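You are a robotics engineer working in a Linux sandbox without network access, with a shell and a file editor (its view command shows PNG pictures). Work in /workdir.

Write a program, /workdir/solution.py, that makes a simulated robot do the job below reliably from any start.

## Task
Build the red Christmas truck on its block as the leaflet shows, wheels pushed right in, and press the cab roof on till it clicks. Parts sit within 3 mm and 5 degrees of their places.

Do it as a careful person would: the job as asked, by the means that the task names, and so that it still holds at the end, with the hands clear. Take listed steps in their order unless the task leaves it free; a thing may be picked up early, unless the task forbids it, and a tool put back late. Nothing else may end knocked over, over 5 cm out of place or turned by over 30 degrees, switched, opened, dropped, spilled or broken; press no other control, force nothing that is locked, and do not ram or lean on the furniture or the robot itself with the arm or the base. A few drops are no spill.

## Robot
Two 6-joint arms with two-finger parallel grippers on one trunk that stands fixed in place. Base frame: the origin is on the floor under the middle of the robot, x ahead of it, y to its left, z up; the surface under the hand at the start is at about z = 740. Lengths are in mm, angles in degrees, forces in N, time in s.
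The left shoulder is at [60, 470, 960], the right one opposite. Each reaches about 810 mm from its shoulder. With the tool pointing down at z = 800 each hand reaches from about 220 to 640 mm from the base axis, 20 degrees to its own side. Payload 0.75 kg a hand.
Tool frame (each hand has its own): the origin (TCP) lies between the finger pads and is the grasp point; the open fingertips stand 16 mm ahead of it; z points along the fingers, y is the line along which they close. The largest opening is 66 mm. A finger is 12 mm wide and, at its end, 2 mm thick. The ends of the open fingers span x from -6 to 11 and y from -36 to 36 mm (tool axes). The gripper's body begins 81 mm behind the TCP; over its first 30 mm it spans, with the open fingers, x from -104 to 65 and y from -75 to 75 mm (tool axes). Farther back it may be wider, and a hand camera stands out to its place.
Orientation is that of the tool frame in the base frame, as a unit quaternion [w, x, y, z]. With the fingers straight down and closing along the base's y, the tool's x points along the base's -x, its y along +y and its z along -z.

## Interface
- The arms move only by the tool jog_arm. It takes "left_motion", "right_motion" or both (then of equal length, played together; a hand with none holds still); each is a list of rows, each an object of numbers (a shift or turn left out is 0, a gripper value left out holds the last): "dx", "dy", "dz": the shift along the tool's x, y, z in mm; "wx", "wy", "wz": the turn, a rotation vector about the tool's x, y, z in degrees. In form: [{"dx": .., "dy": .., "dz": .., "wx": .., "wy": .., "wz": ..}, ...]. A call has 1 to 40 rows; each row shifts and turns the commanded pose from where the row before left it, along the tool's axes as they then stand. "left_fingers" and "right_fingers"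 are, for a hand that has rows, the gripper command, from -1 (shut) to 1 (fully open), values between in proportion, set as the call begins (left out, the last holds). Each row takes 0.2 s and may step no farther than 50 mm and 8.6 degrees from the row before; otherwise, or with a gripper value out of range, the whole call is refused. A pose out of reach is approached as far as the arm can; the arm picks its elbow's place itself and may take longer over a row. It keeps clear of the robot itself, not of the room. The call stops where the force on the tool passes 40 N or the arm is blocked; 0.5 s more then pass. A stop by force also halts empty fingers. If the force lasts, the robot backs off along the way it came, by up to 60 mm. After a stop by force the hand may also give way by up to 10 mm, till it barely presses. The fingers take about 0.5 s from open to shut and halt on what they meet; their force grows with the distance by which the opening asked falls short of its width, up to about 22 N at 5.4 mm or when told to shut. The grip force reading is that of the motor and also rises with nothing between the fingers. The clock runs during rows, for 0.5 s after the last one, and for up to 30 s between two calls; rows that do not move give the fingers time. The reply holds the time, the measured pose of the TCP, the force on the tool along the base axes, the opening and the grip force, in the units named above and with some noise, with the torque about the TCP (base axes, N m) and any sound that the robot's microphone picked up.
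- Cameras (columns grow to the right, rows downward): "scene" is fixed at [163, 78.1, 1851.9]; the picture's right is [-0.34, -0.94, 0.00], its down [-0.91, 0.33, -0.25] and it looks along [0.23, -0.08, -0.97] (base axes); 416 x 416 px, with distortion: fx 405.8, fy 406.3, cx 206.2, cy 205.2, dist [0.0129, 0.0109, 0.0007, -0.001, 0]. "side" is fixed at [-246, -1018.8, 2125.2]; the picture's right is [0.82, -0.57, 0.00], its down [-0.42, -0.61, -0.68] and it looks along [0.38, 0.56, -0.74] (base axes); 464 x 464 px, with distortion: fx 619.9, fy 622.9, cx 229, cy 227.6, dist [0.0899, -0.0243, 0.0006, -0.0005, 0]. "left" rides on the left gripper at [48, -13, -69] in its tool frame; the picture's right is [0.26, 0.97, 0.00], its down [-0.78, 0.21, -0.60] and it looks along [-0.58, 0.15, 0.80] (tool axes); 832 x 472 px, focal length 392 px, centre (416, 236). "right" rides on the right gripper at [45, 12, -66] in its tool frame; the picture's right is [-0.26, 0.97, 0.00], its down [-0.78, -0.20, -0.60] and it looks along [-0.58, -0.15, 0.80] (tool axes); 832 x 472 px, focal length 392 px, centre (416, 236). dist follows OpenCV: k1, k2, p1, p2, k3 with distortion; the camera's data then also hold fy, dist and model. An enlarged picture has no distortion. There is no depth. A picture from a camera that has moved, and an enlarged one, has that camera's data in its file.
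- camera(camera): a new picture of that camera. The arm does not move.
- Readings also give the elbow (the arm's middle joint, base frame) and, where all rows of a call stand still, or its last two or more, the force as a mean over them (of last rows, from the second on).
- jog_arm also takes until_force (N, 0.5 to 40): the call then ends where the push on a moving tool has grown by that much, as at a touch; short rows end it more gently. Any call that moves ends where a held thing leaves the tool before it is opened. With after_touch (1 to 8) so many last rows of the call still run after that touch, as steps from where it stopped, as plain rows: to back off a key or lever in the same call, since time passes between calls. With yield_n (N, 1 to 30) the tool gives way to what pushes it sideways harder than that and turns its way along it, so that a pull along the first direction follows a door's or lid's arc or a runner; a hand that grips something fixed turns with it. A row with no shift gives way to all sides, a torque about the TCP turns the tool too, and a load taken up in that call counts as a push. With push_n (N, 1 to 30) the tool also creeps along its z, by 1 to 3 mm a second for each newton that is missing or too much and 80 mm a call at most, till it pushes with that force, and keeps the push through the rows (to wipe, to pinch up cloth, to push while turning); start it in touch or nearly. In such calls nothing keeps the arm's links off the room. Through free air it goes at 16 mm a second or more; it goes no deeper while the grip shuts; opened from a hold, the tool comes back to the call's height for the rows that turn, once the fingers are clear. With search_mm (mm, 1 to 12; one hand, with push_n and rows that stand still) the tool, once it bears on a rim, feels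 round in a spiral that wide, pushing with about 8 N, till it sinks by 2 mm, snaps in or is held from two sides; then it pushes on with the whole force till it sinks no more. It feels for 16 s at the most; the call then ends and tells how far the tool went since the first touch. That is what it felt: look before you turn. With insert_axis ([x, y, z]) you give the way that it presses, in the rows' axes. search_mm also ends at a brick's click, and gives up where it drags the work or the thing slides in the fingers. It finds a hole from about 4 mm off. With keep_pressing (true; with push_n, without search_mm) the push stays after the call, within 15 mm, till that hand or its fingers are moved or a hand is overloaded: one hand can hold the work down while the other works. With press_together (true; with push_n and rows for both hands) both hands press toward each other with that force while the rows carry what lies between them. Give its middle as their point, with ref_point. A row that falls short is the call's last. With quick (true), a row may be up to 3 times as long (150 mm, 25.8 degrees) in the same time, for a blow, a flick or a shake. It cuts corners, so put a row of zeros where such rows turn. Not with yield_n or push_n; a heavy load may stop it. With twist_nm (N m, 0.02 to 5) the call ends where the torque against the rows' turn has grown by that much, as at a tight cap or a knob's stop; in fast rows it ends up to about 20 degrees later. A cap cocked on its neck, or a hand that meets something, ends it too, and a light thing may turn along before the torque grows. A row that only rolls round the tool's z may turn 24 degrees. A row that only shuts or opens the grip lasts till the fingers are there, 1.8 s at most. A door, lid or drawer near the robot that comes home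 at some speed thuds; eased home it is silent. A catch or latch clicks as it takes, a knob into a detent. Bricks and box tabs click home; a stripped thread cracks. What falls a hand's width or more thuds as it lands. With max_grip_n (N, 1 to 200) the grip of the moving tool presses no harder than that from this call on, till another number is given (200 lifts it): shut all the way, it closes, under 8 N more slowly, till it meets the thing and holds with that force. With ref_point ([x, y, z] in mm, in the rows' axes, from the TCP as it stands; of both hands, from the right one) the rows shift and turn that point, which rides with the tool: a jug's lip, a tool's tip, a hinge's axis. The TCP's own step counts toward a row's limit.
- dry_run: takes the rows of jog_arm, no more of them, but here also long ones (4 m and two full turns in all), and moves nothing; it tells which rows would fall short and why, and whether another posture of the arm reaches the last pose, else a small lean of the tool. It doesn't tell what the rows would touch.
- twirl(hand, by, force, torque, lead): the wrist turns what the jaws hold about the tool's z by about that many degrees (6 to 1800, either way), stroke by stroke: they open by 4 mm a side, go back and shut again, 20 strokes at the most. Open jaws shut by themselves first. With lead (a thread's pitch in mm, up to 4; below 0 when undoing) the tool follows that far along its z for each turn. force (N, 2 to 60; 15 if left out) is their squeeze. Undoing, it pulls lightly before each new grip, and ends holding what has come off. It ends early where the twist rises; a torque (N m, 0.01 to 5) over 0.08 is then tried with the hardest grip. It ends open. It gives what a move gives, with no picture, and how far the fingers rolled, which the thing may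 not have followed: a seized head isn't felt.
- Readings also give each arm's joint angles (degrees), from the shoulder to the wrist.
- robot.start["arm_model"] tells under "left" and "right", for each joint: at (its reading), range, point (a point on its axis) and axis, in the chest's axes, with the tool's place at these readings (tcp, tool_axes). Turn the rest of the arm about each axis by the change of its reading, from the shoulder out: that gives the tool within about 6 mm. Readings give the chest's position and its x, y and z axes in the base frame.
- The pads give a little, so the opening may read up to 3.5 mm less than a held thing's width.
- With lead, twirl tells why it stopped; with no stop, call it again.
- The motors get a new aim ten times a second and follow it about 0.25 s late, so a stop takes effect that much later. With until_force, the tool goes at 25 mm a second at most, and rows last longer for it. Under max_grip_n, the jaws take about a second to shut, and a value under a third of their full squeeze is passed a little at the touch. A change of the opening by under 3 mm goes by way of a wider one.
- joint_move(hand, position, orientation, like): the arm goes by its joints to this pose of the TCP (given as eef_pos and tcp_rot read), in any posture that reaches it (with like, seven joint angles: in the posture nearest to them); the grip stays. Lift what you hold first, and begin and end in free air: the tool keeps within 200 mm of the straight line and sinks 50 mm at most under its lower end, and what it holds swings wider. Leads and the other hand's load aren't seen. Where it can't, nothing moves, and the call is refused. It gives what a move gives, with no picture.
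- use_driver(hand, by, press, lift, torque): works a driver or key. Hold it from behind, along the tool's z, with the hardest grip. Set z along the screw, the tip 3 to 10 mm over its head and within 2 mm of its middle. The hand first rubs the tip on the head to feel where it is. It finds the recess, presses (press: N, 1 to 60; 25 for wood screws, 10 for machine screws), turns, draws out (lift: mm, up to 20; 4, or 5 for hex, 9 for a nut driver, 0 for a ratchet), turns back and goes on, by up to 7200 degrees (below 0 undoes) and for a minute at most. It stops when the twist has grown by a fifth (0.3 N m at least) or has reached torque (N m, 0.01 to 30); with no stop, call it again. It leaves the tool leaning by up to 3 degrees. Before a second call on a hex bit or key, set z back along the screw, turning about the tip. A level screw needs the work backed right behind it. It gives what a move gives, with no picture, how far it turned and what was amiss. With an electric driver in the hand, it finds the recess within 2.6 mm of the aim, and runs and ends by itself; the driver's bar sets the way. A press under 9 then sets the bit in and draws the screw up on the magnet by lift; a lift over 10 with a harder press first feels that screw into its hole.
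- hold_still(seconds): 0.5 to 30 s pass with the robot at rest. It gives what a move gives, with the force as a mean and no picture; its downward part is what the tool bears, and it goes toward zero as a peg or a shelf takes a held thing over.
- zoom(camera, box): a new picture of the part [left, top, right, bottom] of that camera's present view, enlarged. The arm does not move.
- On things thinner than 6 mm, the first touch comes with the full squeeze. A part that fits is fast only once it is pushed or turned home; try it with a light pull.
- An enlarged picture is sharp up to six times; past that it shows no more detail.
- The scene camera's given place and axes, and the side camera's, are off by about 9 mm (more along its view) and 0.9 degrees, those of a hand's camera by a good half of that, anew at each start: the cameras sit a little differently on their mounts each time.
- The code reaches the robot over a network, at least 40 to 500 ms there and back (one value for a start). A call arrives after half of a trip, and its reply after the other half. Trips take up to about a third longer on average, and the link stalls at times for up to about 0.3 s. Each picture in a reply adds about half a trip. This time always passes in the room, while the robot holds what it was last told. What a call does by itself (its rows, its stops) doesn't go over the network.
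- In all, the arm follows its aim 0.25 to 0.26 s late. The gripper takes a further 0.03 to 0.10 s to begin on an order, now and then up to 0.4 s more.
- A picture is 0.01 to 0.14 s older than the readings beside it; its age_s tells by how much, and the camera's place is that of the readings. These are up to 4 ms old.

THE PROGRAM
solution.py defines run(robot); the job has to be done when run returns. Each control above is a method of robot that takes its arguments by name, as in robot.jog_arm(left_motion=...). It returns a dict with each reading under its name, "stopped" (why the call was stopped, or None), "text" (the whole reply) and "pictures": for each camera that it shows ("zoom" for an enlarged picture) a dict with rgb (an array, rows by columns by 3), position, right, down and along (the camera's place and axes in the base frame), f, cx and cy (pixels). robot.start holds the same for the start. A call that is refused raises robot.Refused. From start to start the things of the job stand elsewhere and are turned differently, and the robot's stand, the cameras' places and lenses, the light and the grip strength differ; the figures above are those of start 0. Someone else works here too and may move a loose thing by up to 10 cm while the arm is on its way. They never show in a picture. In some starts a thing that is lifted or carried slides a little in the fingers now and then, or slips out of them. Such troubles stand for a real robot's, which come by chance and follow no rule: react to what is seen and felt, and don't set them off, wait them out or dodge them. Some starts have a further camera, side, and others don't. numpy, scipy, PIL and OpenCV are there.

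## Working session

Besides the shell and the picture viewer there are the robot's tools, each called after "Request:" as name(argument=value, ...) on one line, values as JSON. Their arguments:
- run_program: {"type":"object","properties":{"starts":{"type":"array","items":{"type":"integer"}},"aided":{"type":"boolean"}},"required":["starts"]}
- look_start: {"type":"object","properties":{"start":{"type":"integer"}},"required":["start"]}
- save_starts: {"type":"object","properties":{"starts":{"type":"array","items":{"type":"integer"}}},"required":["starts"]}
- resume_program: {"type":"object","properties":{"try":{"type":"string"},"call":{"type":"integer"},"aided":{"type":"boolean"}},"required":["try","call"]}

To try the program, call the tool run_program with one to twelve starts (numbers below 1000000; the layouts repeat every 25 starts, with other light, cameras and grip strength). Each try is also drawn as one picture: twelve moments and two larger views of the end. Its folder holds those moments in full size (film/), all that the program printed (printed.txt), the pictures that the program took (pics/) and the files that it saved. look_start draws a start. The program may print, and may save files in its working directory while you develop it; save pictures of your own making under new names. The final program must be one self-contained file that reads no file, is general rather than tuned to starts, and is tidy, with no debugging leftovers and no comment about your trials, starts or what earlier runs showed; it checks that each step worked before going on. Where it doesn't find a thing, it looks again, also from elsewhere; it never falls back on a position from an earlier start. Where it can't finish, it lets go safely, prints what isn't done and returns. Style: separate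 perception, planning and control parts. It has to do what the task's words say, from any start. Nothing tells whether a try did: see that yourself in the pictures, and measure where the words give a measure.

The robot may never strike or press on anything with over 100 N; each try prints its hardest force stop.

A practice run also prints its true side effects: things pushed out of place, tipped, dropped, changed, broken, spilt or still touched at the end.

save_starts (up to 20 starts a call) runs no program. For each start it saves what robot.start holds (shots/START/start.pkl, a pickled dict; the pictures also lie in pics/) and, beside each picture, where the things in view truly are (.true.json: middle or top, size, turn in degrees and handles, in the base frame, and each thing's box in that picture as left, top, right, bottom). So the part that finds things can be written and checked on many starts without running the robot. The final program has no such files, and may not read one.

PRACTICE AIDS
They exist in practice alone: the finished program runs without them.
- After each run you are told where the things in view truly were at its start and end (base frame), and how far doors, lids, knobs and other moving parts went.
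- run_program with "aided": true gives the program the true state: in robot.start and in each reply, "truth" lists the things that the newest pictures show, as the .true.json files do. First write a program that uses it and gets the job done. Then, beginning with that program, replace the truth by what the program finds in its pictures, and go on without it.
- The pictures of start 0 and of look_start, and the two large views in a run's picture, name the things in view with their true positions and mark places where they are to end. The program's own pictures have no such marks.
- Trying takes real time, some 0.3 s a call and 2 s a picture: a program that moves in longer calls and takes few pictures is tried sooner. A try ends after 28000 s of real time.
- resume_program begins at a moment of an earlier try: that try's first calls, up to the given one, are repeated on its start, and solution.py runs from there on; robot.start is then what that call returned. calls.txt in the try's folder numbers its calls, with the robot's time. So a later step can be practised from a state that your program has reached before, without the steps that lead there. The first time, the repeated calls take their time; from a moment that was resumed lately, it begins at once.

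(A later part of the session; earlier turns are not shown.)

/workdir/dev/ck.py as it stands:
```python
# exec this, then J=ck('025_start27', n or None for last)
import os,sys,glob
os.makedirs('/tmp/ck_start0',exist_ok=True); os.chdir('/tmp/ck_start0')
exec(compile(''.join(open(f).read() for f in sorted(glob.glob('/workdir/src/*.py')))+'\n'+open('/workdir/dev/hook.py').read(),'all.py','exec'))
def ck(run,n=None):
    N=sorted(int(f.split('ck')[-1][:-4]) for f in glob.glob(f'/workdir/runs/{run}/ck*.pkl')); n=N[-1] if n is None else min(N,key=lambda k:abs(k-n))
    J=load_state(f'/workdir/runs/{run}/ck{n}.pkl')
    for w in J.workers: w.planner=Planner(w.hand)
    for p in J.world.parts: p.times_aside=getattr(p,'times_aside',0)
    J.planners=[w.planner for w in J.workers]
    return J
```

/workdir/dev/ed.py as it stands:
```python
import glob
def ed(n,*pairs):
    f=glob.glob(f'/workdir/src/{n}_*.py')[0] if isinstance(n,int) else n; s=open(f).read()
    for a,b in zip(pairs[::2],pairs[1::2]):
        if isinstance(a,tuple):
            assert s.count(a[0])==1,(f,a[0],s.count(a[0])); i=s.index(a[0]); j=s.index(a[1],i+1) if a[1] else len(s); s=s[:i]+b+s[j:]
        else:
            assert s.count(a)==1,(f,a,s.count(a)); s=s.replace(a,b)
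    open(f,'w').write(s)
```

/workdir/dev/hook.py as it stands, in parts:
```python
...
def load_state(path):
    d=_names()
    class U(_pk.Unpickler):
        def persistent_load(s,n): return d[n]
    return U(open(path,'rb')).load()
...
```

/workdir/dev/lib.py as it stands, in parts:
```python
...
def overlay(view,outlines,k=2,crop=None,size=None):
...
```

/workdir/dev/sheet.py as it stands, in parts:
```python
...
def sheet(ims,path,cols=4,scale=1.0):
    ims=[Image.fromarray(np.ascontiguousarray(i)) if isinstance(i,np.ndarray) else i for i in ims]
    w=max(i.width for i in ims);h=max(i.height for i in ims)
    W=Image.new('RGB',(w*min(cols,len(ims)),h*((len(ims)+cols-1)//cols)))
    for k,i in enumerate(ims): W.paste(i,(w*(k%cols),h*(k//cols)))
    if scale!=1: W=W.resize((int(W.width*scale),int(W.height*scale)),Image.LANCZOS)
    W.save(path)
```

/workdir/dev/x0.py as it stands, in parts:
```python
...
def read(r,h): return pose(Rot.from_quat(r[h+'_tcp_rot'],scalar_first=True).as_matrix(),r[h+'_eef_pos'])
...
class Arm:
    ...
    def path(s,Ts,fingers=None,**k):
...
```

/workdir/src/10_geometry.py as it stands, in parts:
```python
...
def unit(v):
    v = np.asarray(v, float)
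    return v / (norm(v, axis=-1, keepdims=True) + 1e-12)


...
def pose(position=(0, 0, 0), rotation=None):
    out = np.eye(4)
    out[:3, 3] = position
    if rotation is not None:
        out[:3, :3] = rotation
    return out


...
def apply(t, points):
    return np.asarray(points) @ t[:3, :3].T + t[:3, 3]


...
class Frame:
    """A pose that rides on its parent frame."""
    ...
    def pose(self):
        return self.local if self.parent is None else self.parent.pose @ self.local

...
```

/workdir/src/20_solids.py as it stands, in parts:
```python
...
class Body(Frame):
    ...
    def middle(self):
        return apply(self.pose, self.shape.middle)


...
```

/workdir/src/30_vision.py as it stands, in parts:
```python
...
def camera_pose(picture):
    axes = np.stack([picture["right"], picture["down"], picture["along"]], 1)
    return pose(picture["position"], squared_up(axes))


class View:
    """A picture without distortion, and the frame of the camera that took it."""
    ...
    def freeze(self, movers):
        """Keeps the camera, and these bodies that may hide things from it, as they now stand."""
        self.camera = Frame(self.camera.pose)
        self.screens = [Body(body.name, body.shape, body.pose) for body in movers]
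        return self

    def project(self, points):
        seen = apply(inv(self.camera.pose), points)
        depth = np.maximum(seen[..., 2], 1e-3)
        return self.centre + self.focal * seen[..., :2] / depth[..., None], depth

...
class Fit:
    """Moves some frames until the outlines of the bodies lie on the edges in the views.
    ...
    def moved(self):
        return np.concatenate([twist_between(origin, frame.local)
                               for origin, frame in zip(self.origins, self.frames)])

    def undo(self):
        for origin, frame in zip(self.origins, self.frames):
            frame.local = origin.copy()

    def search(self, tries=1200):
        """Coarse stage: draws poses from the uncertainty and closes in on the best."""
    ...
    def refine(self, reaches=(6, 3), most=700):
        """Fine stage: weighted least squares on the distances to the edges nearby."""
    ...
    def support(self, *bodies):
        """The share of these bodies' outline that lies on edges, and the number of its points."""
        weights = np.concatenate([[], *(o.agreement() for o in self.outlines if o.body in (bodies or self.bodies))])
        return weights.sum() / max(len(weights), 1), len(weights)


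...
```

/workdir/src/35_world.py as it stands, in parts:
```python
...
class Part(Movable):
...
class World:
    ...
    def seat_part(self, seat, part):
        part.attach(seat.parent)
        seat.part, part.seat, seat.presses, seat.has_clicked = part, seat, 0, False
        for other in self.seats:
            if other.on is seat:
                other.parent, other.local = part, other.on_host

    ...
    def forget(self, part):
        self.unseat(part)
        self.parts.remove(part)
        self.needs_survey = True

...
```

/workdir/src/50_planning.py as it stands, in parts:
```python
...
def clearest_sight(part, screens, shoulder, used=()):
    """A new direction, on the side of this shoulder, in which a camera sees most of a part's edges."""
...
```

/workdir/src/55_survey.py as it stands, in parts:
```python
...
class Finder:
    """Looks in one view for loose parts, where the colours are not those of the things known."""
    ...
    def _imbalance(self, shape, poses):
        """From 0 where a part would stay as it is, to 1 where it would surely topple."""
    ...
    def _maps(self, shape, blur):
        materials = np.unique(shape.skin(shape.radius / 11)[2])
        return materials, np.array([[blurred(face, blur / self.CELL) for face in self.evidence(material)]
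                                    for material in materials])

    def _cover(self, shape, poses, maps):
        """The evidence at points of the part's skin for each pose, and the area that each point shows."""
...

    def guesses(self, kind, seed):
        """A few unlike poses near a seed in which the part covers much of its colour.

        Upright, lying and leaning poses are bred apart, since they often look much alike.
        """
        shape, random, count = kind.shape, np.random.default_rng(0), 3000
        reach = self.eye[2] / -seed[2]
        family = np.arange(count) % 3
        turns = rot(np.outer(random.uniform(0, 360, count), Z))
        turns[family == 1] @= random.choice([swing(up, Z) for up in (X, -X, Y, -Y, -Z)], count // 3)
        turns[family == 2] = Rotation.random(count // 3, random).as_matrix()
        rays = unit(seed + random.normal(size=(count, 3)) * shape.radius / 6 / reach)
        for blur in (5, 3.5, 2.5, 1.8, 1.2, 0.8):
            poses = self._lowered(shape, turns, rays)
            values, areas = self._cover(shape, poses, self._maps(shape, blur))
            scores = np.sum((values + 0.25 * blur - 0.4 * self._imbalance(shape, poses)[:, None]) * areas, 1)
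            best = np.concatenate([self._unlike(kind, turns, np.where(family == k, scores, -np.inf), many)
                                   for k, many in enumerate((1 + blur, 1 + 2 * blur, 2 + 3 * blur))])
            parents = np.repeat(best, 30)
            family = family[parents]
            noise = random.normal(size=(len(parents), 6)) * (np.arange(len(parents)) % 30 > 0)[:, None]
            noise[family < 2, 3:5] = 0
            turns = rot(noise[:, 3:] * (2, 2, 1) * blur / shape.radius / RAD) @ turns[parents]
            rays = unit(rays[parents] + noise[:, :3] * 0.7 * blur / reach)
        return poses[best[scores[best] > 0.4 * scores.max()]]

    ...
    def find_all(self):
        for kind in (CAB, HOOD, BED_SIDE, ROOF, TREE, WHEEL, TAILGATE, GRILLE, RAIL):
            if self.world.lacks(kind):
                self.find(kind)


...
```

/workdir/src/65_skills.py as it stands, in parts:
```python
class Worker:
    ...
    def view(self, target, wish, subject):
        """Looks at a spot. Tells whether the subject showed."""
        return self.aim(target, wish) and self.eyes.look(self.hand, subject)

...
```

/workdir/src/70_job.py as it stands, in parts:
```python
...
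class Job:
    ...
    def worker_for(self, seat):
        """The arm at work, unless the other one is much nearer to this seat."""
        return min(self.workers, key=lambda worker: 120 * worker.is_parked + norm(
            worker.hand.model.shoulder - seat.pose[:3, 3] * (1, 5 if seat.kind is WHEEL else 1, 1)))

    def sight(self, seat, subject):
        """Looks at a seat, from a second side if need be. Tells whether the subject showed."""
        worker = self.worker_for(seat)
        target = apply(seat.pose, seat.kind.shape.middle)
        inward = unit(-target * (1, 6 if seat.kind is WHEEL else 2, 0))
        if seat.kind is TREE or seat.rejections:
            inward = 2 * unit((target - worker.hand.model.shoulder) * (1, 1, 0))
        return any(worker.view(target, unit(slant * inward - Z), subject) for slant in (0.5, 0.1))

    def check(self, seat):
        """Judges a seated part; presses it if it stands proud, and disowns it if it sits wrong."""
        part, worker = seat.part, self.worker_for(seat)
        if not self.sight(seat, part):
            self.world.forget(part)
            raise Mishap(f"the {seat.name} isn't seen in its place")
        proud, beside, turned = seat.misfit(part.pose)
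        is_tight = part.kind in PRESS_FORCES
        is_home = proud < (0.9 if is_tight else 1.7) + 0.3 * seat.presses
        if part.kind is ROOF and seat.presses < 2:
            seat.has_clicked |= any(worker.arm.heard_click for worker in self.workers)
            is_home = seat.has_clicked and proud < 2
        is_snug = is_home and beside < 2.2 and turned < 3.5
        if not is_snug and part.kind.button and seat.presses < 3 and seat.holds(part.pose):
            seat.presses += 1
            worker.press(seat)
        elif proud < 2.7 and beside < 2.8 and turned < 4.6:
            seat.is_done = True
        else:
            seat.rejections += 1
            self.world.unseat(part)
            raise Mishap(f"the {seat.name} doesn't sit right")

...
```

Request:
run_program(starts=[159,164,165,167,173,174])

```text
start 159: the program ran to its end; ended at 1650 s after 745 calls; force stops 0; side effects: none; picture: runs/036_start159/film.png
truly, at the start (base frame, mm): truck wheel middle [340.0, 74.0, 771.0], turned 180.0 degrees; truck wheel middle [526.0, 42.0, 771.0], turned 158.0 degrees; bed side middle [649.0, 29.0, 766.0], turned 90.0 degrees; stake rail middle [470.0, 114.0, 771.0], turned 158.0 degrees; little fir tree middle [581.0, 249.0, 799.0], turned -51.0 degrees; truck wheel middle [340.0, -174.0, 771.0], turned 0.0 degrees; truck wheel middle [420.0, -174.0, 771.0], turned 0.0 degrees; bed side middle [532.0, -173.0, 766.0], turned 38.0 degrees; stake rail middle [575.0, -245.0, 775.0], turned 0.0 degrees; little fir tree middle [646.0, -325.0, 799.0], turned 5.0 degrees; truck hood middle [349.0, 228.0, 768.0], turned 18.0 degrees; truck cab middle [501.0, -331.0, 789.0], turned 120.0 degrees; radiator grille middle [450.0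, 195.0, 773.0], turned 0.0 degrees; tailgate middle [520.0, 210.0, 773.0], turned 0.0 degrees; cab roof middle [340.0, -290.0, 756.0], turned 0.0 degrees; plywood divider middle [460.0, -400.0, 768.0], turned 0.0 degrees
truly, at the end (base frame, mm): truck wheel middle [386.0, -11.0, 775.0], turned -178.0 degrees; truck wheel middle [540.0, -10.0, 775.0], turned -179.0 degrees; bed side middle [540.0, -5.0, 802.0], turned -179.0 degrees; stake rail middle [540.0, -14.0, 827.0], turned -179.0 degrees; little fir tree middle [515.0, -49.0, 826.0], turned -89.0 degrees; truck wheel middle [541.0, -87.0, 775.0], turned 0.0 degrees; truck wheel middle [387.0, -88.0, 775.0], turned 1.0 degrees; bed side middle [541.0, -91.0, 802.0], turned 0.0 degrees; stake rail middle [540.0, -83.0, 827.0], turned -180.0 degrees; little fir tree middle [567.0, -48.0, 826.0], turned -29.0 degrees; truck hood middle [387.0, -50.0, 804.0], turned -179.0 degrees; truck cab middle [451.0, -49.0, 825.0], turned 1.0 degrees; radiator grille middle [346.0, -51.0, 797.0], turned 1.0 degrees; tailgate middle [590.0, -48.0, 797.0], turned 1.0 degrees; cab roof middle [451.0, -49.0, 864.0], turned -179.0 degrees; red napkin middle [426.0, 425.0, 756.0], its own corners [[405.0, 524.0, 741.0], [333.0, 417.0, 745.0], [394.0, 330.0, 769.0], [527.0, 463.0, 741.0]], 35% lying open
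The truck is built.

start 164: the program ran to its end; ended at 1694 s after 806 calls; force stops 0; side effects: none; picture: runs/036_start164/film.png
truly, at the start (base frame, mm): truck wheel middle [290.0, 124.0, 771.0], turned 180.0 degrees; truck wheel middle [369.0, 91.0, 771.0], turned 26.0 degrees; bed side middle [557.0, 145.0, 766.0], turned -1.0 degrees; stake rail middle [525.0, 195.0, 775.0], turned 0.0 degrees; little fir tree middle [587.0, 258.0, 799.0], turned 171.0 degrees; truck wheel middle [238.0, -146.0, 762.0], turned -35.0 degrees; truck wheel middle [390.0, -113.0, 771.0], turned 88.0 degrees; bed side middle [644.0, -337.0, 757.0], turned -164.0 degrees; stake rail middle [607.0, -154.0, 753.0], turned -94.0 degrees; little fir tree middle [448.0, -294.0, 799.0], turned -146.0 degrees; truck hood middle [310.0, 236.0, 768.0], turned 0.0 degrees; truck cab middle [380.0, -240.0, 789.0], turned 0.0 degrees; radiator grille middle [400.0, 245.0, 773.0], turned 0.0 degrees; tailgate middle [470.0, 260.0, 773.0], turned 0.0 degrees; cab roof middle [290.0, -240.0, 756.0], turned 0.0 degrees; truck chassis middle [422.0, 0.0, 781.0], turned 0.0 degrees
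truly, at the end (base frame, mm): truck wheel middle [344.0, 39.0, 775.0], turned -179.0 degrees; truck wheel middle [498.0, 40.0, 775.0], turned -2.0 degrees; bed side middle [498.0, 44.0, 802.0], turned -180.0 degrees; stake rail middle [498.0, 36.0, 827.0], turned 0.0 degrees; little fir tree middle [524.0, 1.0, 826.0], turned -148.0 degrees; truck wheel middle [498.0, -37.0, 775.0], turned 0.0 degrees; truck wheel middle [344.0, -38.0, 775.0], turned 0.0 degrees; bed side middle [499.0, -41.0, 802.0], turned 0.0 degrees; stake rail middle [499.0, -33.0, 827.0], turned -180.0 degrees; little fir tree middle [472.0, 1.0, 826.0], turned -48.0 degrees; truck hood middle [344.0, 0.0, 804.0], turned 0.0 degrees; truck cab middle [409.0, 1.0, 825.0], turned 1.0 degrees; radiator grille middle [304.0, 0.0, 797.0], turned 1.0 degrees; tailgate middle [548.0, 2.0, 797.0], turned 0.0 degrees; cab roof middle [409.0, 1.0, 864.0], turned -179.0 degrees; red napkin middle [376.0, 475.0, 756.0], its own corners [[355.0, 574.0, 741.0], [283.0, 467.0, 745.0], [344.0, 380.0, 769.0], [477.0, 513.0, 741.0]], 35% lying open
At the front left wheel: the wheel is no longer where it was.
At the hood: the left arm was stopped: stopped in row 8 (left hand): the held thing left the tool; the commanded pose is now the measured one.
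The truck is built.

start 165: the program ran to its end; ended at 1753 s after 734 calls; force stops 0; side effects: none; picture: runs/036_start165/film.png
truly, at the start (base frame, mm): truck wheel middle [340.0, 174.0, 771.0], turned 180.0 degrees; truck wheel middle [507.0, 128.0, 771.0], turned 92.0 degrees; bed side middle [619.0, 174.0, 766.0], turned 176.0 degrees; stake rail middle [600.0, 311.0, 771.0], turned 77.0 degrees; little fir tree middle [685.0, 349.0, 790.0], turned 42.0 degrees; truck wheel middle [340.0, -74.0, 771.0], turned 0.0 degrees; truck wheel middle [441.0, -125.0, 771.0], turned 115.0 degrees; bed side middle [737.0, -234.0, 757.0], turned 128.0 degrees; stake rail middle [578.0, -94.0, 771.0], turned -4.0 degrees; little fir tree middle [536.0, -42.0, 799.0], turned -52.0 degrees; truck hood middle [349.0, 275.0, 768.0], turned 160.0 degrees; truck cab middle [493.0, -234.0, 789.0], turned -158.0 degrees; radiator grille middle [450.0, 295.0, 773.0], turned 0.0 degrees; tailgate middle [520.0, 310.0, 773.0], turned 0.0 degrees; cab roof middle [341.0, -151.0, 756.0], turned 85.0 degrees; truck chassis middle [472.0, 50.0, 781.0], turned 0.0 degrees
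truly, at the end (base frame, mm): truck wheel middle [392.0, 91.0, 775.0], turned 179.0 degrees; truck wheel middle [546.0, 86.0, 775.0], turned 178.0 degrees; bed side middle [546.0, 90.0, 802.0], turned 178.0 degrees; stake rail middle [543.0, 13.0, 827.0], turned 178.0 degrees; little fir tree middle [519.0, 48.0, 826.0], turned -69.0 degrees; truck wheel middle [544.0, 9.0, 775.0], turned -2.0 degrees; truck wheel middle [390.0, 14.0, 775.0], turned -2.0 degrees; bed side middle [543.0, 5.0, 802.0], turned -2.0 degrees; stake rail middle [546.0, 82.0, 827.0], turned -2.0 degrees; little fir tree middle [571.0, 47.0, 826.0], turned -94.0 degrees; truck hood middle [391.0, 52.0, 804.0], turned 179.0 degrees; truck cab middle [456.0, 50.0, 825.0], turned 179.0 degrees; radiator grille middle [351.0, 53.0, 797.0], turned -2.0 degrees; tailgate middle [595.0, 46.0, 797.0], turned -2.0 degrees; cab roof middle [456.0, 50.0, 864.0], turned 178.0 degrees; cross panel middle [447.0, -765.0, 804.0], turned -90.0 degrees
The truck is built.

start 167: the program ran to its end; ended at 1972 s after 827 calls; force stops 0; side effects: none; picture: runs/036_start167/film.png
truly, at the start (base frame, mm): truck wheel middle [340.0, 224.0, 771.0], turned 180.0 degrees; truck wheel middle [400.0, 213.0, 771.0], turned 91.0 degrees; bed side middle [550.0, 230.0, 766.0], turned -180.0 degrees; stake rail middle [579.0, 347.0, 771.0], turned -50.0 degrees; little fir tree middle [642.0, 180.0, 799.0], turned -78.0 degrees; truck wheel middle [353.0, -41.0, 771.0], turned -120.0 degrees; truck wheel middle [420.0, -24.0, 771.0], turned 0.0 degrees; bed side middle [503.0, -25.0, 766.0], turned -78.0 degrees; stake rail middle [653.0, -52.0, 755.0], turned 94.0 degrees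; little fir tree middle [622.0, -305.0, 757.0], turned 10.0 degrees; truck hood middle [350.0, 360.0, 768.0], turned -137.0 degrees; truck cab middle [471.0, -186.0, 789.0], turned -16.0 degrees; radiator grille middle [450.0, 345.0, 773.0], turned 0.0 degrees; tailgate middle [520.0, 360.0, 773.0], turned 0.0 degrees; cab roof middle [319.0, -152.0, 756.0], turned -42.0 degrees; truck chassis middle [472.0, 100.0, 781.0], turned 0.0 degrees
truly, at the end (base frame, mm): truck wheel middle [542.0, 138.0, 775.0], turned -179.0 degrees; truck wheel middle [388.0, 138.0, 775.0], turned -180.0 degrees; bed side middle [542.0, 142.0, 802.0], turned -180.0 degrees; stake rail middle [541.0, 134.0, 827.0], turned 0.0 degrees; little fir tree middle [568.0, 99.0, 826.0], turned 162.0 degrees; truck wheel middle [388.0, 61.0, 775.0], turned 0.0 degrees; truck wheel middle [542.0, 61.0, 775.0], turned -2.0 degrees; bed side middle [542.0, 56.0, 802.0], turned 0.0 degrees; stake rail middle [542.0, 65.0, 827.0], turned 0.0 degrees; little fir tree middle [516.0, 99.0, 826.0], turned 120.0 degrees; truck hood middle [388.0, 99.0, 804.0], turned 0.0 degrees; truck cab middle [453.0, 99.0, 825.0], turned 0.0 degrees; radiator grille middle [348.0, 99.0, 797.0], turned 0.0 degrees; tailgate middle [592.0, 100.0, 797.0], turned 0.0 degrees; cab roof middle [453.0, 99.0, 864.0], turned -180.0 degrees; cross panel middle [447.0, -715.0, 804.0], turned -90.0 degrees
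At the rear right wheel: the fingers missed the stake rail.
At the rear right wheel: the stake rail lies otherwise than it seemed.
At the front tree: the right arm was stopped: stopped in row 9 (right hand): the held thing left the tool; the commanded pose is now the measured one.
At the left stake rail: the stake rail lies otherwise than it seemed.
At the left stake rail: the stake rail is no longer where it was.
The truck is built.

start 173: the program ran to its end; ended at 1586 s after 673 calls; force stops 0; side effects: none; picture: runs/036_start173/film.png
truly, at the start (base frame, mm): truck wheel middle [290.0, 124.0, 771.0], turned -180.0 degrees; truck wheel middle [370.0, 124.0, 771.0], turned -180.0 degrees; bed side middle [486.0, 131.0, 766.0], turned 20.0 degrees; stake rail middle [525.0, 195.0, 775.0], turned 0.0 degrees; little fir tree middle [622.0, 271.0, 790.0], turned -11.0 degrees; truck wheel middle [297.0, -92.0, 771.0], turned -49.0 degrees; truck wheel middle [439.0, -89.0, 771.0], turned 113.0 degrees; bed side middle [546.0, -114.0, 766.0], turned -55.0 degrees; stake rail middle [525.0, -195.0, 775.0], turned 0.0 degrees; little fir tree middle [566.0, -300.0, 799.0], turned 19.0 degrees; truck hood middle [284.0, 244.0, 768.0], turned -95.0 degrees; truck cab middle [404.0, -269.0, 789.0], turned 33.0 degrees; radiator grille middle [400.0, 245.0, 773.0], turned 0.0 degrees; tailgate middle [470.0, 260.0, 773.0], turned 0.0 degrees; cab roof middle [258.0, -223.0, 756.0], turned 16.0 degrees; truck chassis middle [422.0, 0.0, 781.0], turned 0.0 degrees
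truly, at the end (base frame, mm): truck wheel middle [497.0, 37.0, 775.0], turned 179.0 degrees; truck wheel middle [343.0, 39.0, 775.0], turned 179.0 degrees; bed side middle [498.0, 41.0, 802.0], turned 179.0 degrees; stake rail middle [498.0, 33.0, 827.0], turned -1.0 degrees; little fir tree middle [471.0, -1.0, 826.0], turned 46.0 degrees; truck wheel middle [342.0, -38.0, 775.0], turned -1.0 degrees; truck wheel middle [496.0, -40.0, 775.0], turned -1.0 degrees; bed side middle [496.0, -45.0, 802.0], turned -1.0 degrees; stake rail middle [496.0, -37.0, 827.0], turned -1.0 degrees; little fir tree middle [523.0, -2.0, 826.0], turned 56.0 degrees; truck hood middle [343.0, 1.0, 804.0], turned 179.0 degrees; truck cab middle [408.0, -1.0, 825.0], turned -1.0 degrees; radiator grille middle [303.0, 1.0, 797.0], turned -1.0 degrees; tailgate middle [547.0, -2.0, 797.0], turned -1.0 degrees; cab roof middle [408.0, -1.0, 864.0], turned -1.0 degrees; cross panel middle [397.0, -815.0, 804.0], turned -90.0 degrees
At the tailgate: the tailgate isn't seen in its place.
The truck is built.

start 174: the program ran to its end; ended at 1699 s after 762 calls; force stops 0; side effects: none; picture: runs/036_start174/film.png
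truly, at the start (base frame, mm): truck wheel middle [335.0, 117.0, 771.0], turned 13.0 degrees; truck wheel middle [435.0, 104.0, 771.0], turned -34.0 degrees; bed side middle [614.0, 156.0, 766.0], turned -178.0 degrees; stake rail middle [675.0, 321.0, 749.0], turned 1.0 degrees; little fir tree middle [575.0, 290.0, 799.0], turned 143.0 degrees; truck wheel middle [340.0, -124.0, 771.0], turned 0.0 degrees; truck wheel middle [428.0, -104.0, 771.0], turned -109.0 degrees; bed side middle [550.0, -130.0, 766.0], turned 0.0 degrees; stake rail middle [529.0, -263.0, 771.0], turned 118.0 degrees; little fir tree middle [649.0, -334.0, 790.0], turned -160.0 degrees; truck hood middle [360.0, 236.0, 768.0], turned 0.0 degrees; truck cab middle [454.0, -202.0, 789.0], turned 179.0 degrees; radiator grille middle [450.0, 245.0, 773.0], turned 0.0 degrees; tailgate middle [520.0, 260.0, 773.0], turned 0.0 degrees; cab roof middle [315.0, -228.0, 756.0], turned 48.0 degrees; truck chassis middle [472.0, 0.0, 781.0], turned 0.0 degrees
truly, at the end (base frame, mm): truck wheel middle [544.0, 38.0, 775.0], turned 179.0 degrees; truck wheel middle [390.0, 39.0, 775.0], turned 179.0 degrees; bed side middle [543.0, 42.0, 802.0], turned 180.0 degrees; stake rail middle [543.0, 34.0, 827.0], turned 180.0 degrees; little fir tree middle [569.0, -1.0, 826.0], turned 158.0 degrees; truck wheel middle [543.0, -39.0, 775.0], turned -1.0 degrees; truck wheel middle [389.0, -38.0, 775.0], turned -1.0 degrees; bed side middle [543.0, -43.0, 802.0], turned 0.0 degrees; stake rail middle [542.0, -35.0, 827.0], turned 180.0 degrees; little fir tree middle [517.0, 0.0, 826.0], turned -47.0 degrees; truck hood middle [389.0, 1.0, 804.0], turned -1.0 degrees; truck cab middle [454.0, 0.0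, 825.0], turned 180.0 degrees; radiator grille middle [349.0, 1.0, 797.0], turned -1.0 degrees; tailgate middle [593.0, -1.0, 797.0], turned 0.0 degrees; cab roof middle [454.0, 0.0, 864.0], turned -1.0 degrees; red napkin middle [426.0, 475.0, 756.0], its own corners [[405.0, 574.0, 741.0], [333.0, 467.0, 745.0], [394.0, 380.0, 769.0], [527.0, 513.0, 741.0]], 35% lying open
The truck is built.
```

View /workdir/runs/036_start167/film.png

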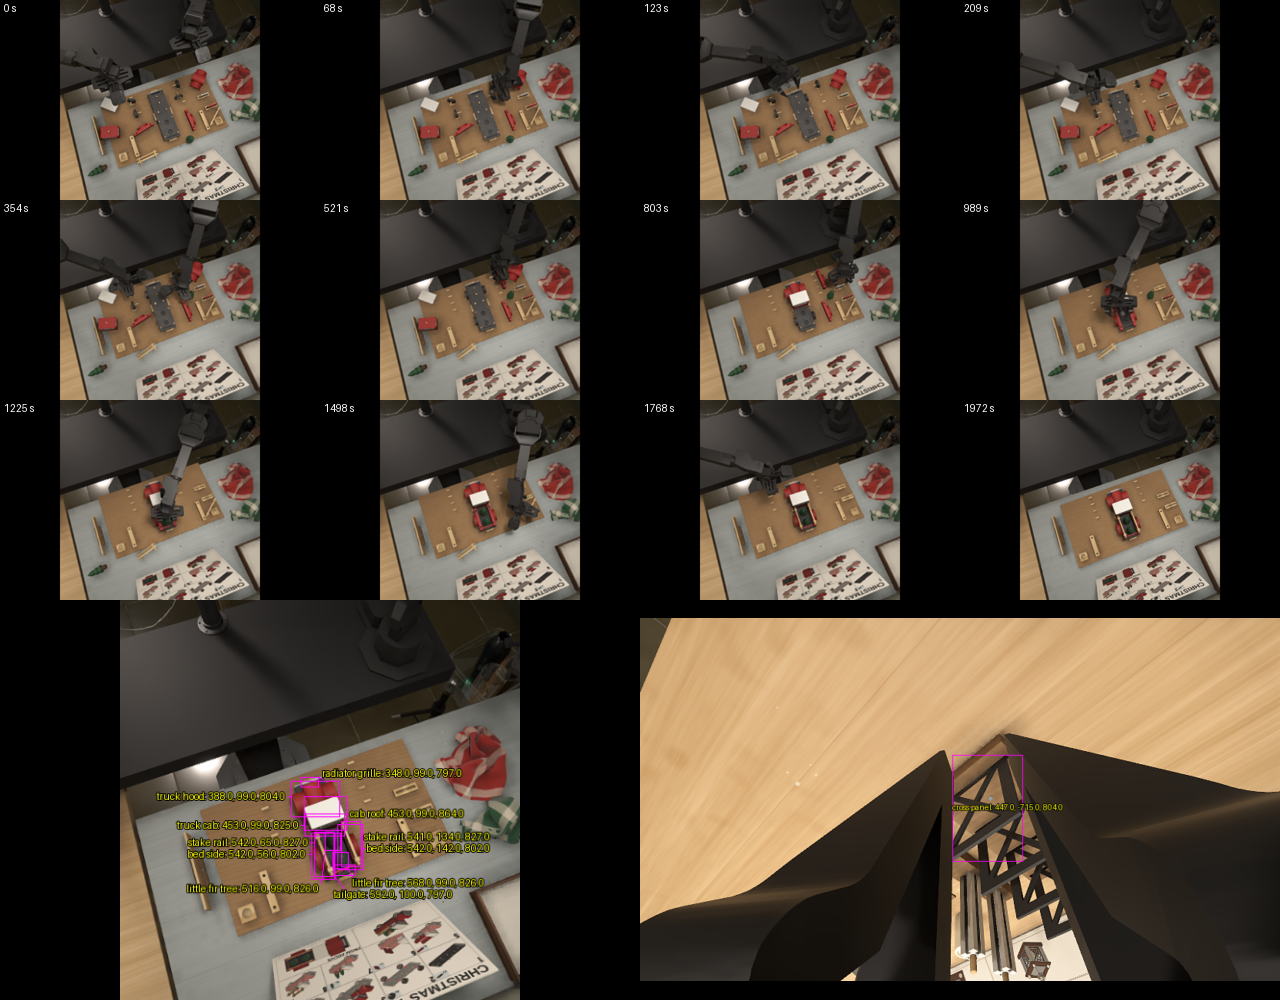

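```bash
cd /workdir; for s in 173 167; do echo $s; awk '{print $1,$2,$4}' runs/036_start$s/calls.txt | awk '$3=="zoom" && p!="zoom"{printf "%s@%s ",$1,$2} {p=$3}'; echo; ls runs/036_start$s/pics | grep scene.png | tr '\n' ' '; echo; done; cat dev/sheet.py
```

```text
173
6@12.7 601@1403.1 661@1581.7 
000_scene.png 007_scene.png 657_scene.png 719_scene.png 
167
6@12.8 150@375.8 540@1276.0 631@1506.9 817@1967.2 
000_scene.png 007_scene.png 181_scene.png 593_scene.png 687_scene.png 878_scene.png 
from PIL import Image
import numpy as np
def sheet(ims,path,cols=4,scale=1.0):
    ims=[Image.fromarray(np.ascontiguousarray(i)) if isinstance(i,np.ndarray) else i for i in ims]
    w=max(i.width for i in ims);h=max(i.height for i in ims)
    W=Image.new('RGB',(w*min(cols,len(ims)),h*((len(ims)+cols-1)//cols)))
    for k,i in enumerate(ims): W.paste(i,(w*(k%cols),h*(k//cols)))
    if scale!=1: W=W.resize((int(W.width*scale),int(W.height*scale)),Image.LANCZOS)
    W.save(path)
```

```bash
cd /workdir && cat > dev/pp.py <<'EOF'
# pp.py RUN scale n... : the program's own pictures
import sys,glob,os
sys.path.insert(0,'/workdir/dev')
from sheet import sheet
from PIL import Image
if os.path.exists('/tmp/a.png'): os.remove('/tmp/a.png')
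d=sys.argv[1]; sc=float(sys.argv[2]); F=sorted(glob.glob(f'/workdir/runs/{d}/pics/*.png'),key=lambda f:int(os.path.basename(f).split('_')[0]))
a,b=map(int,sys.argv[3:5]); F=[f for f in F if a<=int(os.path.basename(f).split('_')[0])<=b and 'zoom' not in f]
print([os.path.basename(f) for f in F]); sheet([Image.open(f) for f in F],'/tmp/a.png',2 if sc>.55 else 3,sc)
EOF
python dev/pp.py 036_start173 0.5 650 678
```

```text
['651_right.png', '653_right.png', '655_right.png', '657_scene.png', '672_right.png', '674_right.png', '677_left.png']
```

View /tmp/a.png

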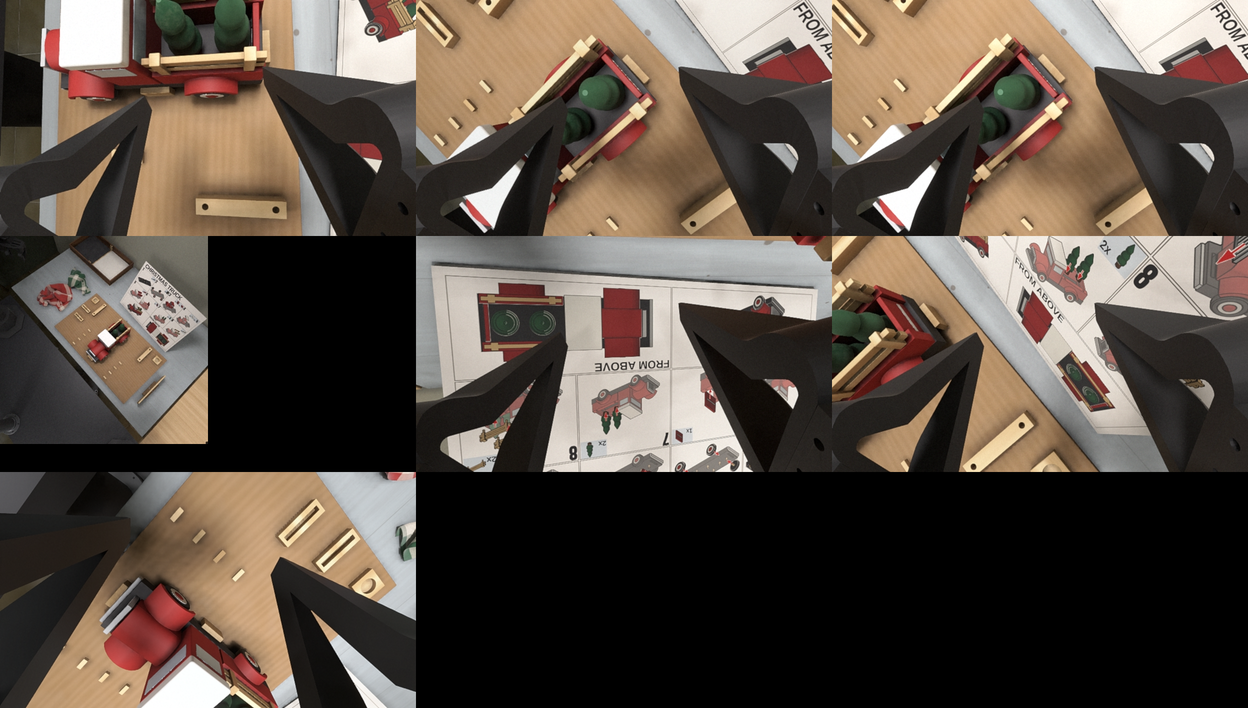

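```bash
cd /workdir && cat > /tmp/t3.py <<'EOF'
exec(open('/workdir/dev/ck.py').read())
from PIL import Image
J=ck('035_start126'); w=J.world
for p in list(w.parts): w.forget(p)
for s in w.seats:
    if s.on: s.parent=w.chassis; s.local=s.on.local@s.on_host
for s in w.seats:
    p=Part(s.kind,s.pose); w.parts.append(p); w.seat_part(s,p)
ims=[]
for n in ('651_right','653_right','655_right'):
    pic=json.load(open(f'/workdir/runs/036_start173/pics/{n}.json')); pic['rgb']=np.array(Image.open(f'/workdir/runs/036_start173/pics/{n}.png').convert('RGB'))
    cam=Frame(pose((-425,0,-749))@camera_pose(pic)); v=View(pic,cam)
    for k in (1,0.5,0.2):
        F=Fit([v],[w.board,w.chassis,*w.parts],w.things,{cam:np.array((8,8,8,3,3,3))*k}).search(6000).refine()
    F=Fit([v],[w.board,w.chassis,*w.parts],w.things,{cam:(2,2,2,.5,.5,.5),w.chassis:(1.5,1.5,.01,.01,.01,1.5)}).search().refine()
    t=[p for p in w.parts if p.kind is TAILGATE][0]
    print(n,F.support(w.board),F.support(w.chassis),F.support(t))
    G=Fit([v],[t],w.things,{t:(1,1,.5,2,2,1)}).search().refine(); print(G.support(),G.moved())
    im=overlay(v,G.outlines,3); c=(v.project(t.middle)[0]*3).astype(int); ims.append(im[max(c[1]-200,0):c[1]+200,max(c[0]-200,0):c[0]+200]); G.undo()
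from sheet import sheet
sheet(ims,'/tmp/a.png',3,1)
EOF
python /tmp/t3.py
```

```text
651_right (np.float64(0.573011205763681), 408) (np.float64(0.5704556017990522), 134) (np.float64(0.567424859493423), 39)
(np.float64(0.6923688310866509), 39) [ 1.   0.   0.  -0.3 -1.5 -0.8]
653_right (np.float64(0.5699894049315979), 502) (np.float64(0.6257804535023884), 77) (np.float64(0.4732872125714188), 37)
(np.float64(0.4866687489103236), 36) [-0.1 -0.2 -0.   0.2  0.6  0.3]
655_right (np.float64(0.5723615912576577), 494) (np.float64(0.6078078220574376), 77) (np.float64(0.4695110739211868), 35)
(np.float64(0.49903790556274163), 36) [ 0.1  0.1 -0.  -0.3  0.3  0.3]
```

View /tmp/a.png

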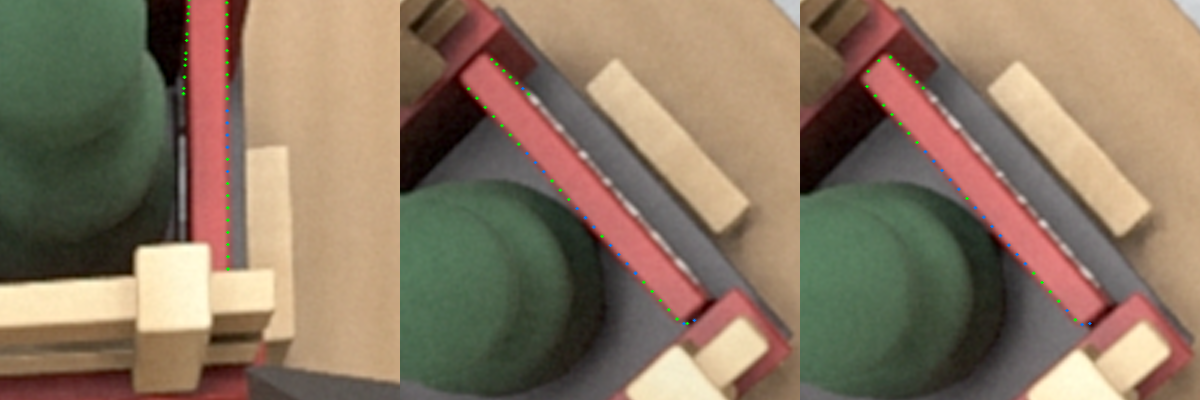

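```bash
cd /workdir && cat > /tmp/t4.py <<'EOF'
import re,glob,numpy as np,os,json
from PIL import Image
import cv2
for d in sorted(glob.glob('/workdir/runs/03[1-4]*')):
    L=[l for l in open(d+'/log.txt') if re.search(r' L\d+ \w+ b',l)]
    P=sorted([f for f in glob.glob(d+'/pics/*.png') if 'left' in f or 'right' in f],key=lambda f:(int(os.path.basename(f).split('_')[0]),f))
    cams=[]
    calls=[l.split()[-1] for l in open(d+'/calls.txt')]
    b=np.array([float(re.search(r' b([\d.]+)',l)[1]) for l in L]); m=np.array([float(x[2]) if (x:=re.search(r'(True|False) ([\d.]+)',l)) else np.nan for l in L])
    out=os.path.basename(d)+f' {len(L)} {len(P)}'
    if len(P)==len(L):
        for s in('left','right'):
            k=np.array([s in p for p in P]); mm=m[k]; mm=mm[mm>0]
            out+=f'  {s} b{np.median(b[k]):.2f} part {np.percentile(mm,5):.2f}/{np.median(mm):.2f} low {np.sort(mm)[:3]}'
    print(out)
EOF
python /tmp/t4.py
```

```text
Traceback (most recent call last):
  File "/tmp/t4.py", line 9, in <module>
    b=np.array([float(re.search(r' b([\d.]+)',l)[1]) for l in L]); m=np.array([float(x[2]) if (x:=re.search(r'(True|False) ([\d.]+)',l)) else np.nan for l in L])
                      ~~~~~~~~~~~~~~~~~~~~~~~~~~^^^
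TypeError: 'NoneType' object is not subscriptable
```

```bash
cd /workdir && sed -i 's/ L\\d+ \\w+ b/ L\\d+ \\w+ b\\d/' /tmp/t4.py && python /tmp/t4.py
```

```text
031_start30 173 173  left b0.82 part 0.62/0.79 low [0.58 0.58 0.59]  right b0.79 part 0.60/0.77 low [0.51 0.52 0.6 ]
031_start36 221 221  left b0.80 part 0.58/0.77 low [0.5  0.54 0.55]  right b0.80 part 0.58/0.78 low [0.5  0.5  0.52]
031_start40 190 190  left b0.77 part 0.55/0.70 low [0.49 0.52 0.54]  right b0.80 part 0.60/0.77 low [0.43 0.46 0.56]
031_start46 392 392  left b0.57 part 0.56/0.71 low [0.49 0.53 0.55]  right b0.81 part 0.65/0.78 low [0.56 0.57 0.61]
031_start48 169 169  left b0.82 part 0.67/0.78 low [0.6  0.61 0.66]  right b0.80 part 0.58/0.79 low [0.5  0.56 0.57]
031_start58 198 198  left b0.80 part 0.68/0.77 low [0.65 0.66 0.67]  right b0.79 part 0.60/0.76 low [0.53 0.53 0.55]
032_start104 197 197  left b0.78 part 0.59/0.76 low [0.56 0.57 0.59]  right b0.80 part 0.70/0.79 low [0.65 0.65 0.69]
032_start106 169 169  left b0.81 part 0.64/0.76 low [0.6  0.61 0.63]  right b0.81 part 0.59/0.79 low [0.45 0.58 0.59]
032_start110 184 184  left b0.80 part 0.70/0.79 low [0.65 0.68 0.69]  right b0.81 part 0.66/0.80 low [0.54 0.6  0.63]
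032_start112 193 193  left b0.80 part 0.63/0.74 low [0.53 0.58 0.62]  right b0.80 part 0.62/0.78 low [0.5  0.56 0.6 ]
032_start119 190 190  left b0.76 part 0.51/0.70 low [0.46 0.47 0.48]  right b0.81 part 0.55/0.79 low [0.47 0.52 0.52]
032_start121 180 180  left b0.82 part 0.68/0.78 low [0.63 0.66 0.67]  right b0.81 part 0.65/0.80 low [0.43 0.58 0.62]
033_start100 209 209  left b0.82 part 0.66/0.78 low [0.47 0.61 0.62]  right b0.80 part 0.60/0.74 low [0.41 0.45 0.57]
033_start102 195 195  left b0.80 part 0.65/0.75 low [0.56 0.58 0.59]  right b0.80 part 0.59/0.77 low [0.51 0.53 0.54]
033_start103 205 205  left b0.79 part 0.56/0.74 low [0.52 0.55 0.55]  right b0.80 part 0.58/0.79 low [0.37 0.51 0.52]
033_start107 232 232  left b0.80 part 0.63/0.77 low [0.58 0.6  0.61]  right b0.80 part 0.62/0.78 low [0.42 0.46 0.57]
033_start116 178 178  left b0.78 part 0.60/0.72 low [0.55 0.55 0.6 ]  right b0.80 part 0.64/0.78 low [0.45 0.53 0.6 ]
034_start125 217 217  left b0.77 part 0.41/0.73 low [0.34 0.36 0.39]  right b0.80 part 0.62/0.79 low [0.31 0.55 0.58]
034_start126 101 101  left b0.78 part 0.66/0.78 low [0.51 0.66 0.66]  right b0.81 part 0.69/0.81 low [0.37 0.66 0.69]
034_start130 201 201  left b0.80 part 0.66/0.78 low [0.56 0.58 0.59]  right b0.81 part 0.59/0.75 low [0.53 0.56 0.56]
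034_start137 245 245  left b0.77 part 0.58/0.73 low [0.45 0.47 0.5 ]  right b0.80 part 0.61/0.77 low [0.15 0.15 0.54]
034_start148 94 94  left b0.79 part 0.72/0.80 low [0.71 0.72 0.75]  right b0.77 part 0.75/0.81 low [0.3  0.73 0.75]
```

```bash
cd /workdir && cat runs/036_start173/pics/653_right.json; echo; cat > /tmp/t5.py <<'EOF'
exec(open('/tmp/t3.py').read().split('ims=[]')[0])
ims=[]
for run,K,lo,hi in (('036_start173',(425,0),640,718),):
  for f in sorted(glob.glob(f'/workdir/runs/{run}/pics/*t.png')):
    n=int(os.path.basename(f).split('_')[0])
    if not lo<=n<=hi: continue
    pic=json.load(open(f[:-3]+'json')); pic['rgb']=np.array(Image.open(f).convert('RGB'))
    cam=Frame(pose((-K[0],-K[1],-749))@camera_pose(pic)); v=View(pic,cam)
    for k in (1,0.5,0.2):
        F=Fit([v],[w.board,w.chassis,*w.parts],w.things,{cam:np.array((8,8,8,3,3,3))*k}).search(6000).refine()
    F=Fit([v],[w.board],w.things,{cam:(3,3,3,1,1,1)}).search().refine()
    c0=w.chassis.local.copy()
    H=Fit([v],[w.chassis,*w.parts],w.things,{w.chassis:(1.5,1.5,.01,.01,.01,1.5)}).search().refine()
    t=[p for p in w.parts if p.kind is TAILGATE][0]
    G=Fit([v],[t],w.things,{t:(1,1,.5,2,2,1)}).search().refine()
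    print(os.path.basename(f),'board %.2f/%d'%F.support(),'truck %.2f/%d'%H.support(),'gate %.2f/%d'%G.support()); G.undo(); w.chassis.local=c0
EOF
python /tmp/t5.py
```

```text
{"position": [554.0, -32.2, 995.1], "right": [0.73, -0.6705, -0.1321], "down": [-0.6571, -0.7418, 0.134], "along": [-0.1879, -0.011, -0.9822], "f": 391.9, "cx": 416.0, "cy": 236.0, "age_s": 0.028}
640_right.png board 0.68/351 truck 0.55/1914 gate 0.16/4
642_right.png board 0.76/257 truck 0.53/1903 gate 0.78/10
644_right.png board 0.50/529 truck 0.69/1279 gate 0.61/33
646_right.png board 0.52/539 truck 0.70/950 gate 0.60/43
648_right.png board 0.52/551 truck 0.71/1169 gate 0.67/14
651_right.png board 0.58/407 truck 0.63/1619 gate 0.62/40
653_right.png board 0.58/500 truck 0.54/1604 gate 0.52/38
655_right.png board 0.57/495 truck 0.54/1604 gate 0.52/34
672_right.png board 0.00/0 truck 0.00/0 gate 0.00/0
674_right.png board 0.73/480 truck 0.48/1373 gate 0.78/87
677_left.png board 0.59/525 truck 0.72/1407 gate 0.00/0
679_left.png board 0.41/565 truck 0.57/1681 gate 0.05/33
682_right.png board 0.30/270 truck 0.32/582 gate 0.28/18
684_right.png board 0.80/139 truck 0.00/0 gate 0.00/0
688_left.png board 0.69/607 truck 0.12/349 gate 0.00/0
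690_left.png board 0.64/482 truck 0.57/1185 gate 0.00/0
692_left.png board 0.23/641 truck 0.00/0 gate 0.00/0
694_left.png board 0.80/601 truck 0.00/0 gate 0.00/0
697_right.png board 0.51/477 truck 0.62/1424 gate 0.00/0
699_right.png board 0.62/522 truck 0.44/1806 gate 0.80/32
701_right.png board 0.63/613 truck 0.64/1399 gate 0.66/34
703_right.png board 0.45/386 truck 0.60/1170 gate 0.79/12
705_right.png board 0.58/384 truck 0.61/1460 gate 0.75/7
707_right.png board 0.62/423 truck 0.64/1967 gate 0.73/36
711_left.png board 0.75/325 truck 0.43/1941 gate 0.00/4
713_left.png board 0.69/220 truck 0.52/1899 gate 0.69/10
715_left.png board 0.36/413 truck 0.64/1902 gate 0.66/34
717_left.png board 0.50/529 truck 0.68/1991 gate 0.74/38
```

```bash
cd /workdir && cat > /tmp/e3.py <<'EOF'
exec(open('/workdir/dev/ed.py').read())
ed(70, '''    def sight(self, seat, subject):
        """Looks at a seat, from a second side if need be. Tells whether the subject showed."""
        worker = self.worker_for(seat)
        target = apply(seat.pose, seat.kind.shape.middle)
''', '''    def sight(self, seat):
        """Looks at the part in a seat, from several sides if need be. Tells whether it showed."""
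        worker = self.worker_for(seat)
        target, shoulder = apply(seat.pose, seat.kind.shape.middle), worker.hand.model.shoulder
''', '''            inward = 2 * unit((target - worker.hand.model.shoulder) * (1, 1, 0))
        return any(worker.view(target, unit(slant * inward - Z), subject) for slant in (0.5, 0.1))
''', '''            inward = 2 * unit((target - shoulder) * (1, 1, 0))
        ways = [unit(slant * inward - Z) for slant in (0.5, 0.1)]
        for _ in range(2):
            ways.append(clearest_sight(seat.part, self.world.things, shoulder, ways))
        return any(worker.view(target, way, seat.part) for way in ways)
''', "self.sight(seat, part)", "self.sight(seat)")
EOF
grep -c "def sight(self, seat):" src/70_job.py || python /tmp/e3.py; grep -n "sight(" src/70_job.py dev/hook.py dev/fake*.py; grep -h "END cpu" runs/03[1-5]*/log.txt | awk '{printf "%s/%s ", $4,$6}'; echo; free -m; cat /sys/fs/cgroup/memory.max 2>/dev/null; python dev/pp.py 036_start167 0.42 140 166
```

```text
0
src/70_job.py:57:            if worker.aim(part.middle, clearest_sight(part, self.world.things, worker.hand.model.shoulder, used)):
src/70_job.py:83:    def sight(self, seat):
src/70_job.py:92:            ways.append(clearest_sight(seat.part, self.world.things, shoulder, ways))
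src/70_job.py:98:        if not self.sight(seat):
112/580 156/588 119/546 1012/575 104/595 123/587 198/579 105/575 126/582 111/597 120/595 103/576 130/593 125/588 138/612 206/589 132/547 173/595 181/588 135/580 192/583 195/624 95/455 
               total        used        free      shared  buff/cache   available
Mem:            3984         381        3456          13         418        3603
Swap:              0           0           0
['140_right.png', '149_right.png', '154_left.png', '156_left.png', '163_right.png', '165_right.png']
```

View /tmp/a.png

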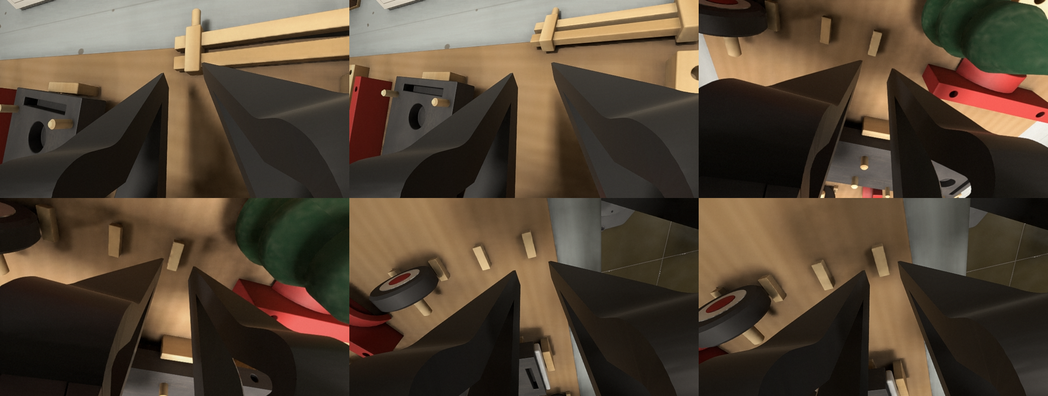

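```bash
cd /workdir && cat > /tmp/t6.py <<'EOF'
exec(open('/workdir/dev/ck.py').read())
import resource,time
def mb(t): print(t,resource.getrusage(0).ru_maxrss//1000, round(time.process_time(),1))
mb('import')
W,v=load_state('/workdir/runs/033_start102/sv0.pkl'); mb('load')
F=Finder(W,v.freeze(W.arms)); mb('finder')
F.find_all(); mb('find')
print([ (p.name[:3],p.middle.round(1).tolist()) for p in W.parts][:5])
EOF
python /tmp/t6.py; cat > /tmp/e4.py <<'EOF'
exec(open('/workdir/dev/ed.py').read())
ed(55, '''    def guesses(self, kind, seed):
''', '''    def _scores(self, shape, poses, blur):
        maps, scores = self._maps(shape, blur), []
        for batch in np.array_split(poses, len(poses) // 200 + 1):
            values, areas = self._cover(shape, batch, maps)
            scores.append(np.sum((values + 0.25 * blur - 0.4 * self._imbalance(shape, batch)[:, None]) * areas, 1))
        return np.concatenate(scores)

    def guesses(self, kind, seed):
''', '''            values, areas = self._cover(shape, poses, self._maps(shape, blur))
            scores = np.sum((values + 0.25 * blur - 0.4 * self._imbalance(shape, poses)[:, None]) * areas, 1)
''', '''            scores = self._scores(shape, poses, blur)
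''')
EOF
python /tmp/e4.py; python /tmp/t6.py
```

```text
import 90 0.6
load 99 0.6
finder 272 1.0
find 583 23.4
[('cab', [-1.8, -248.3, 40.0]), ('hoo', [-147.9, 268.1, 18.7]), ('bed', [41.9, -106.9, 16.9]), ('bed', [63.9, 97.6, 16.8]), ('roo', [-151.0, -266.6, 6.8])]
import 90 0.6
load 99 0.6
finder 273 1.1
find 325 20.0
[('cab', [-1.8, -248.3, 40.0]), ('hoo', [-147.9, 268.1, 18.7]), ('bed', [41.9, -106.9, 16.9]), ('bed', [63.9, 97.6, 16.8]), ('roo', [-151.0, -266.6, 6.8])]
```

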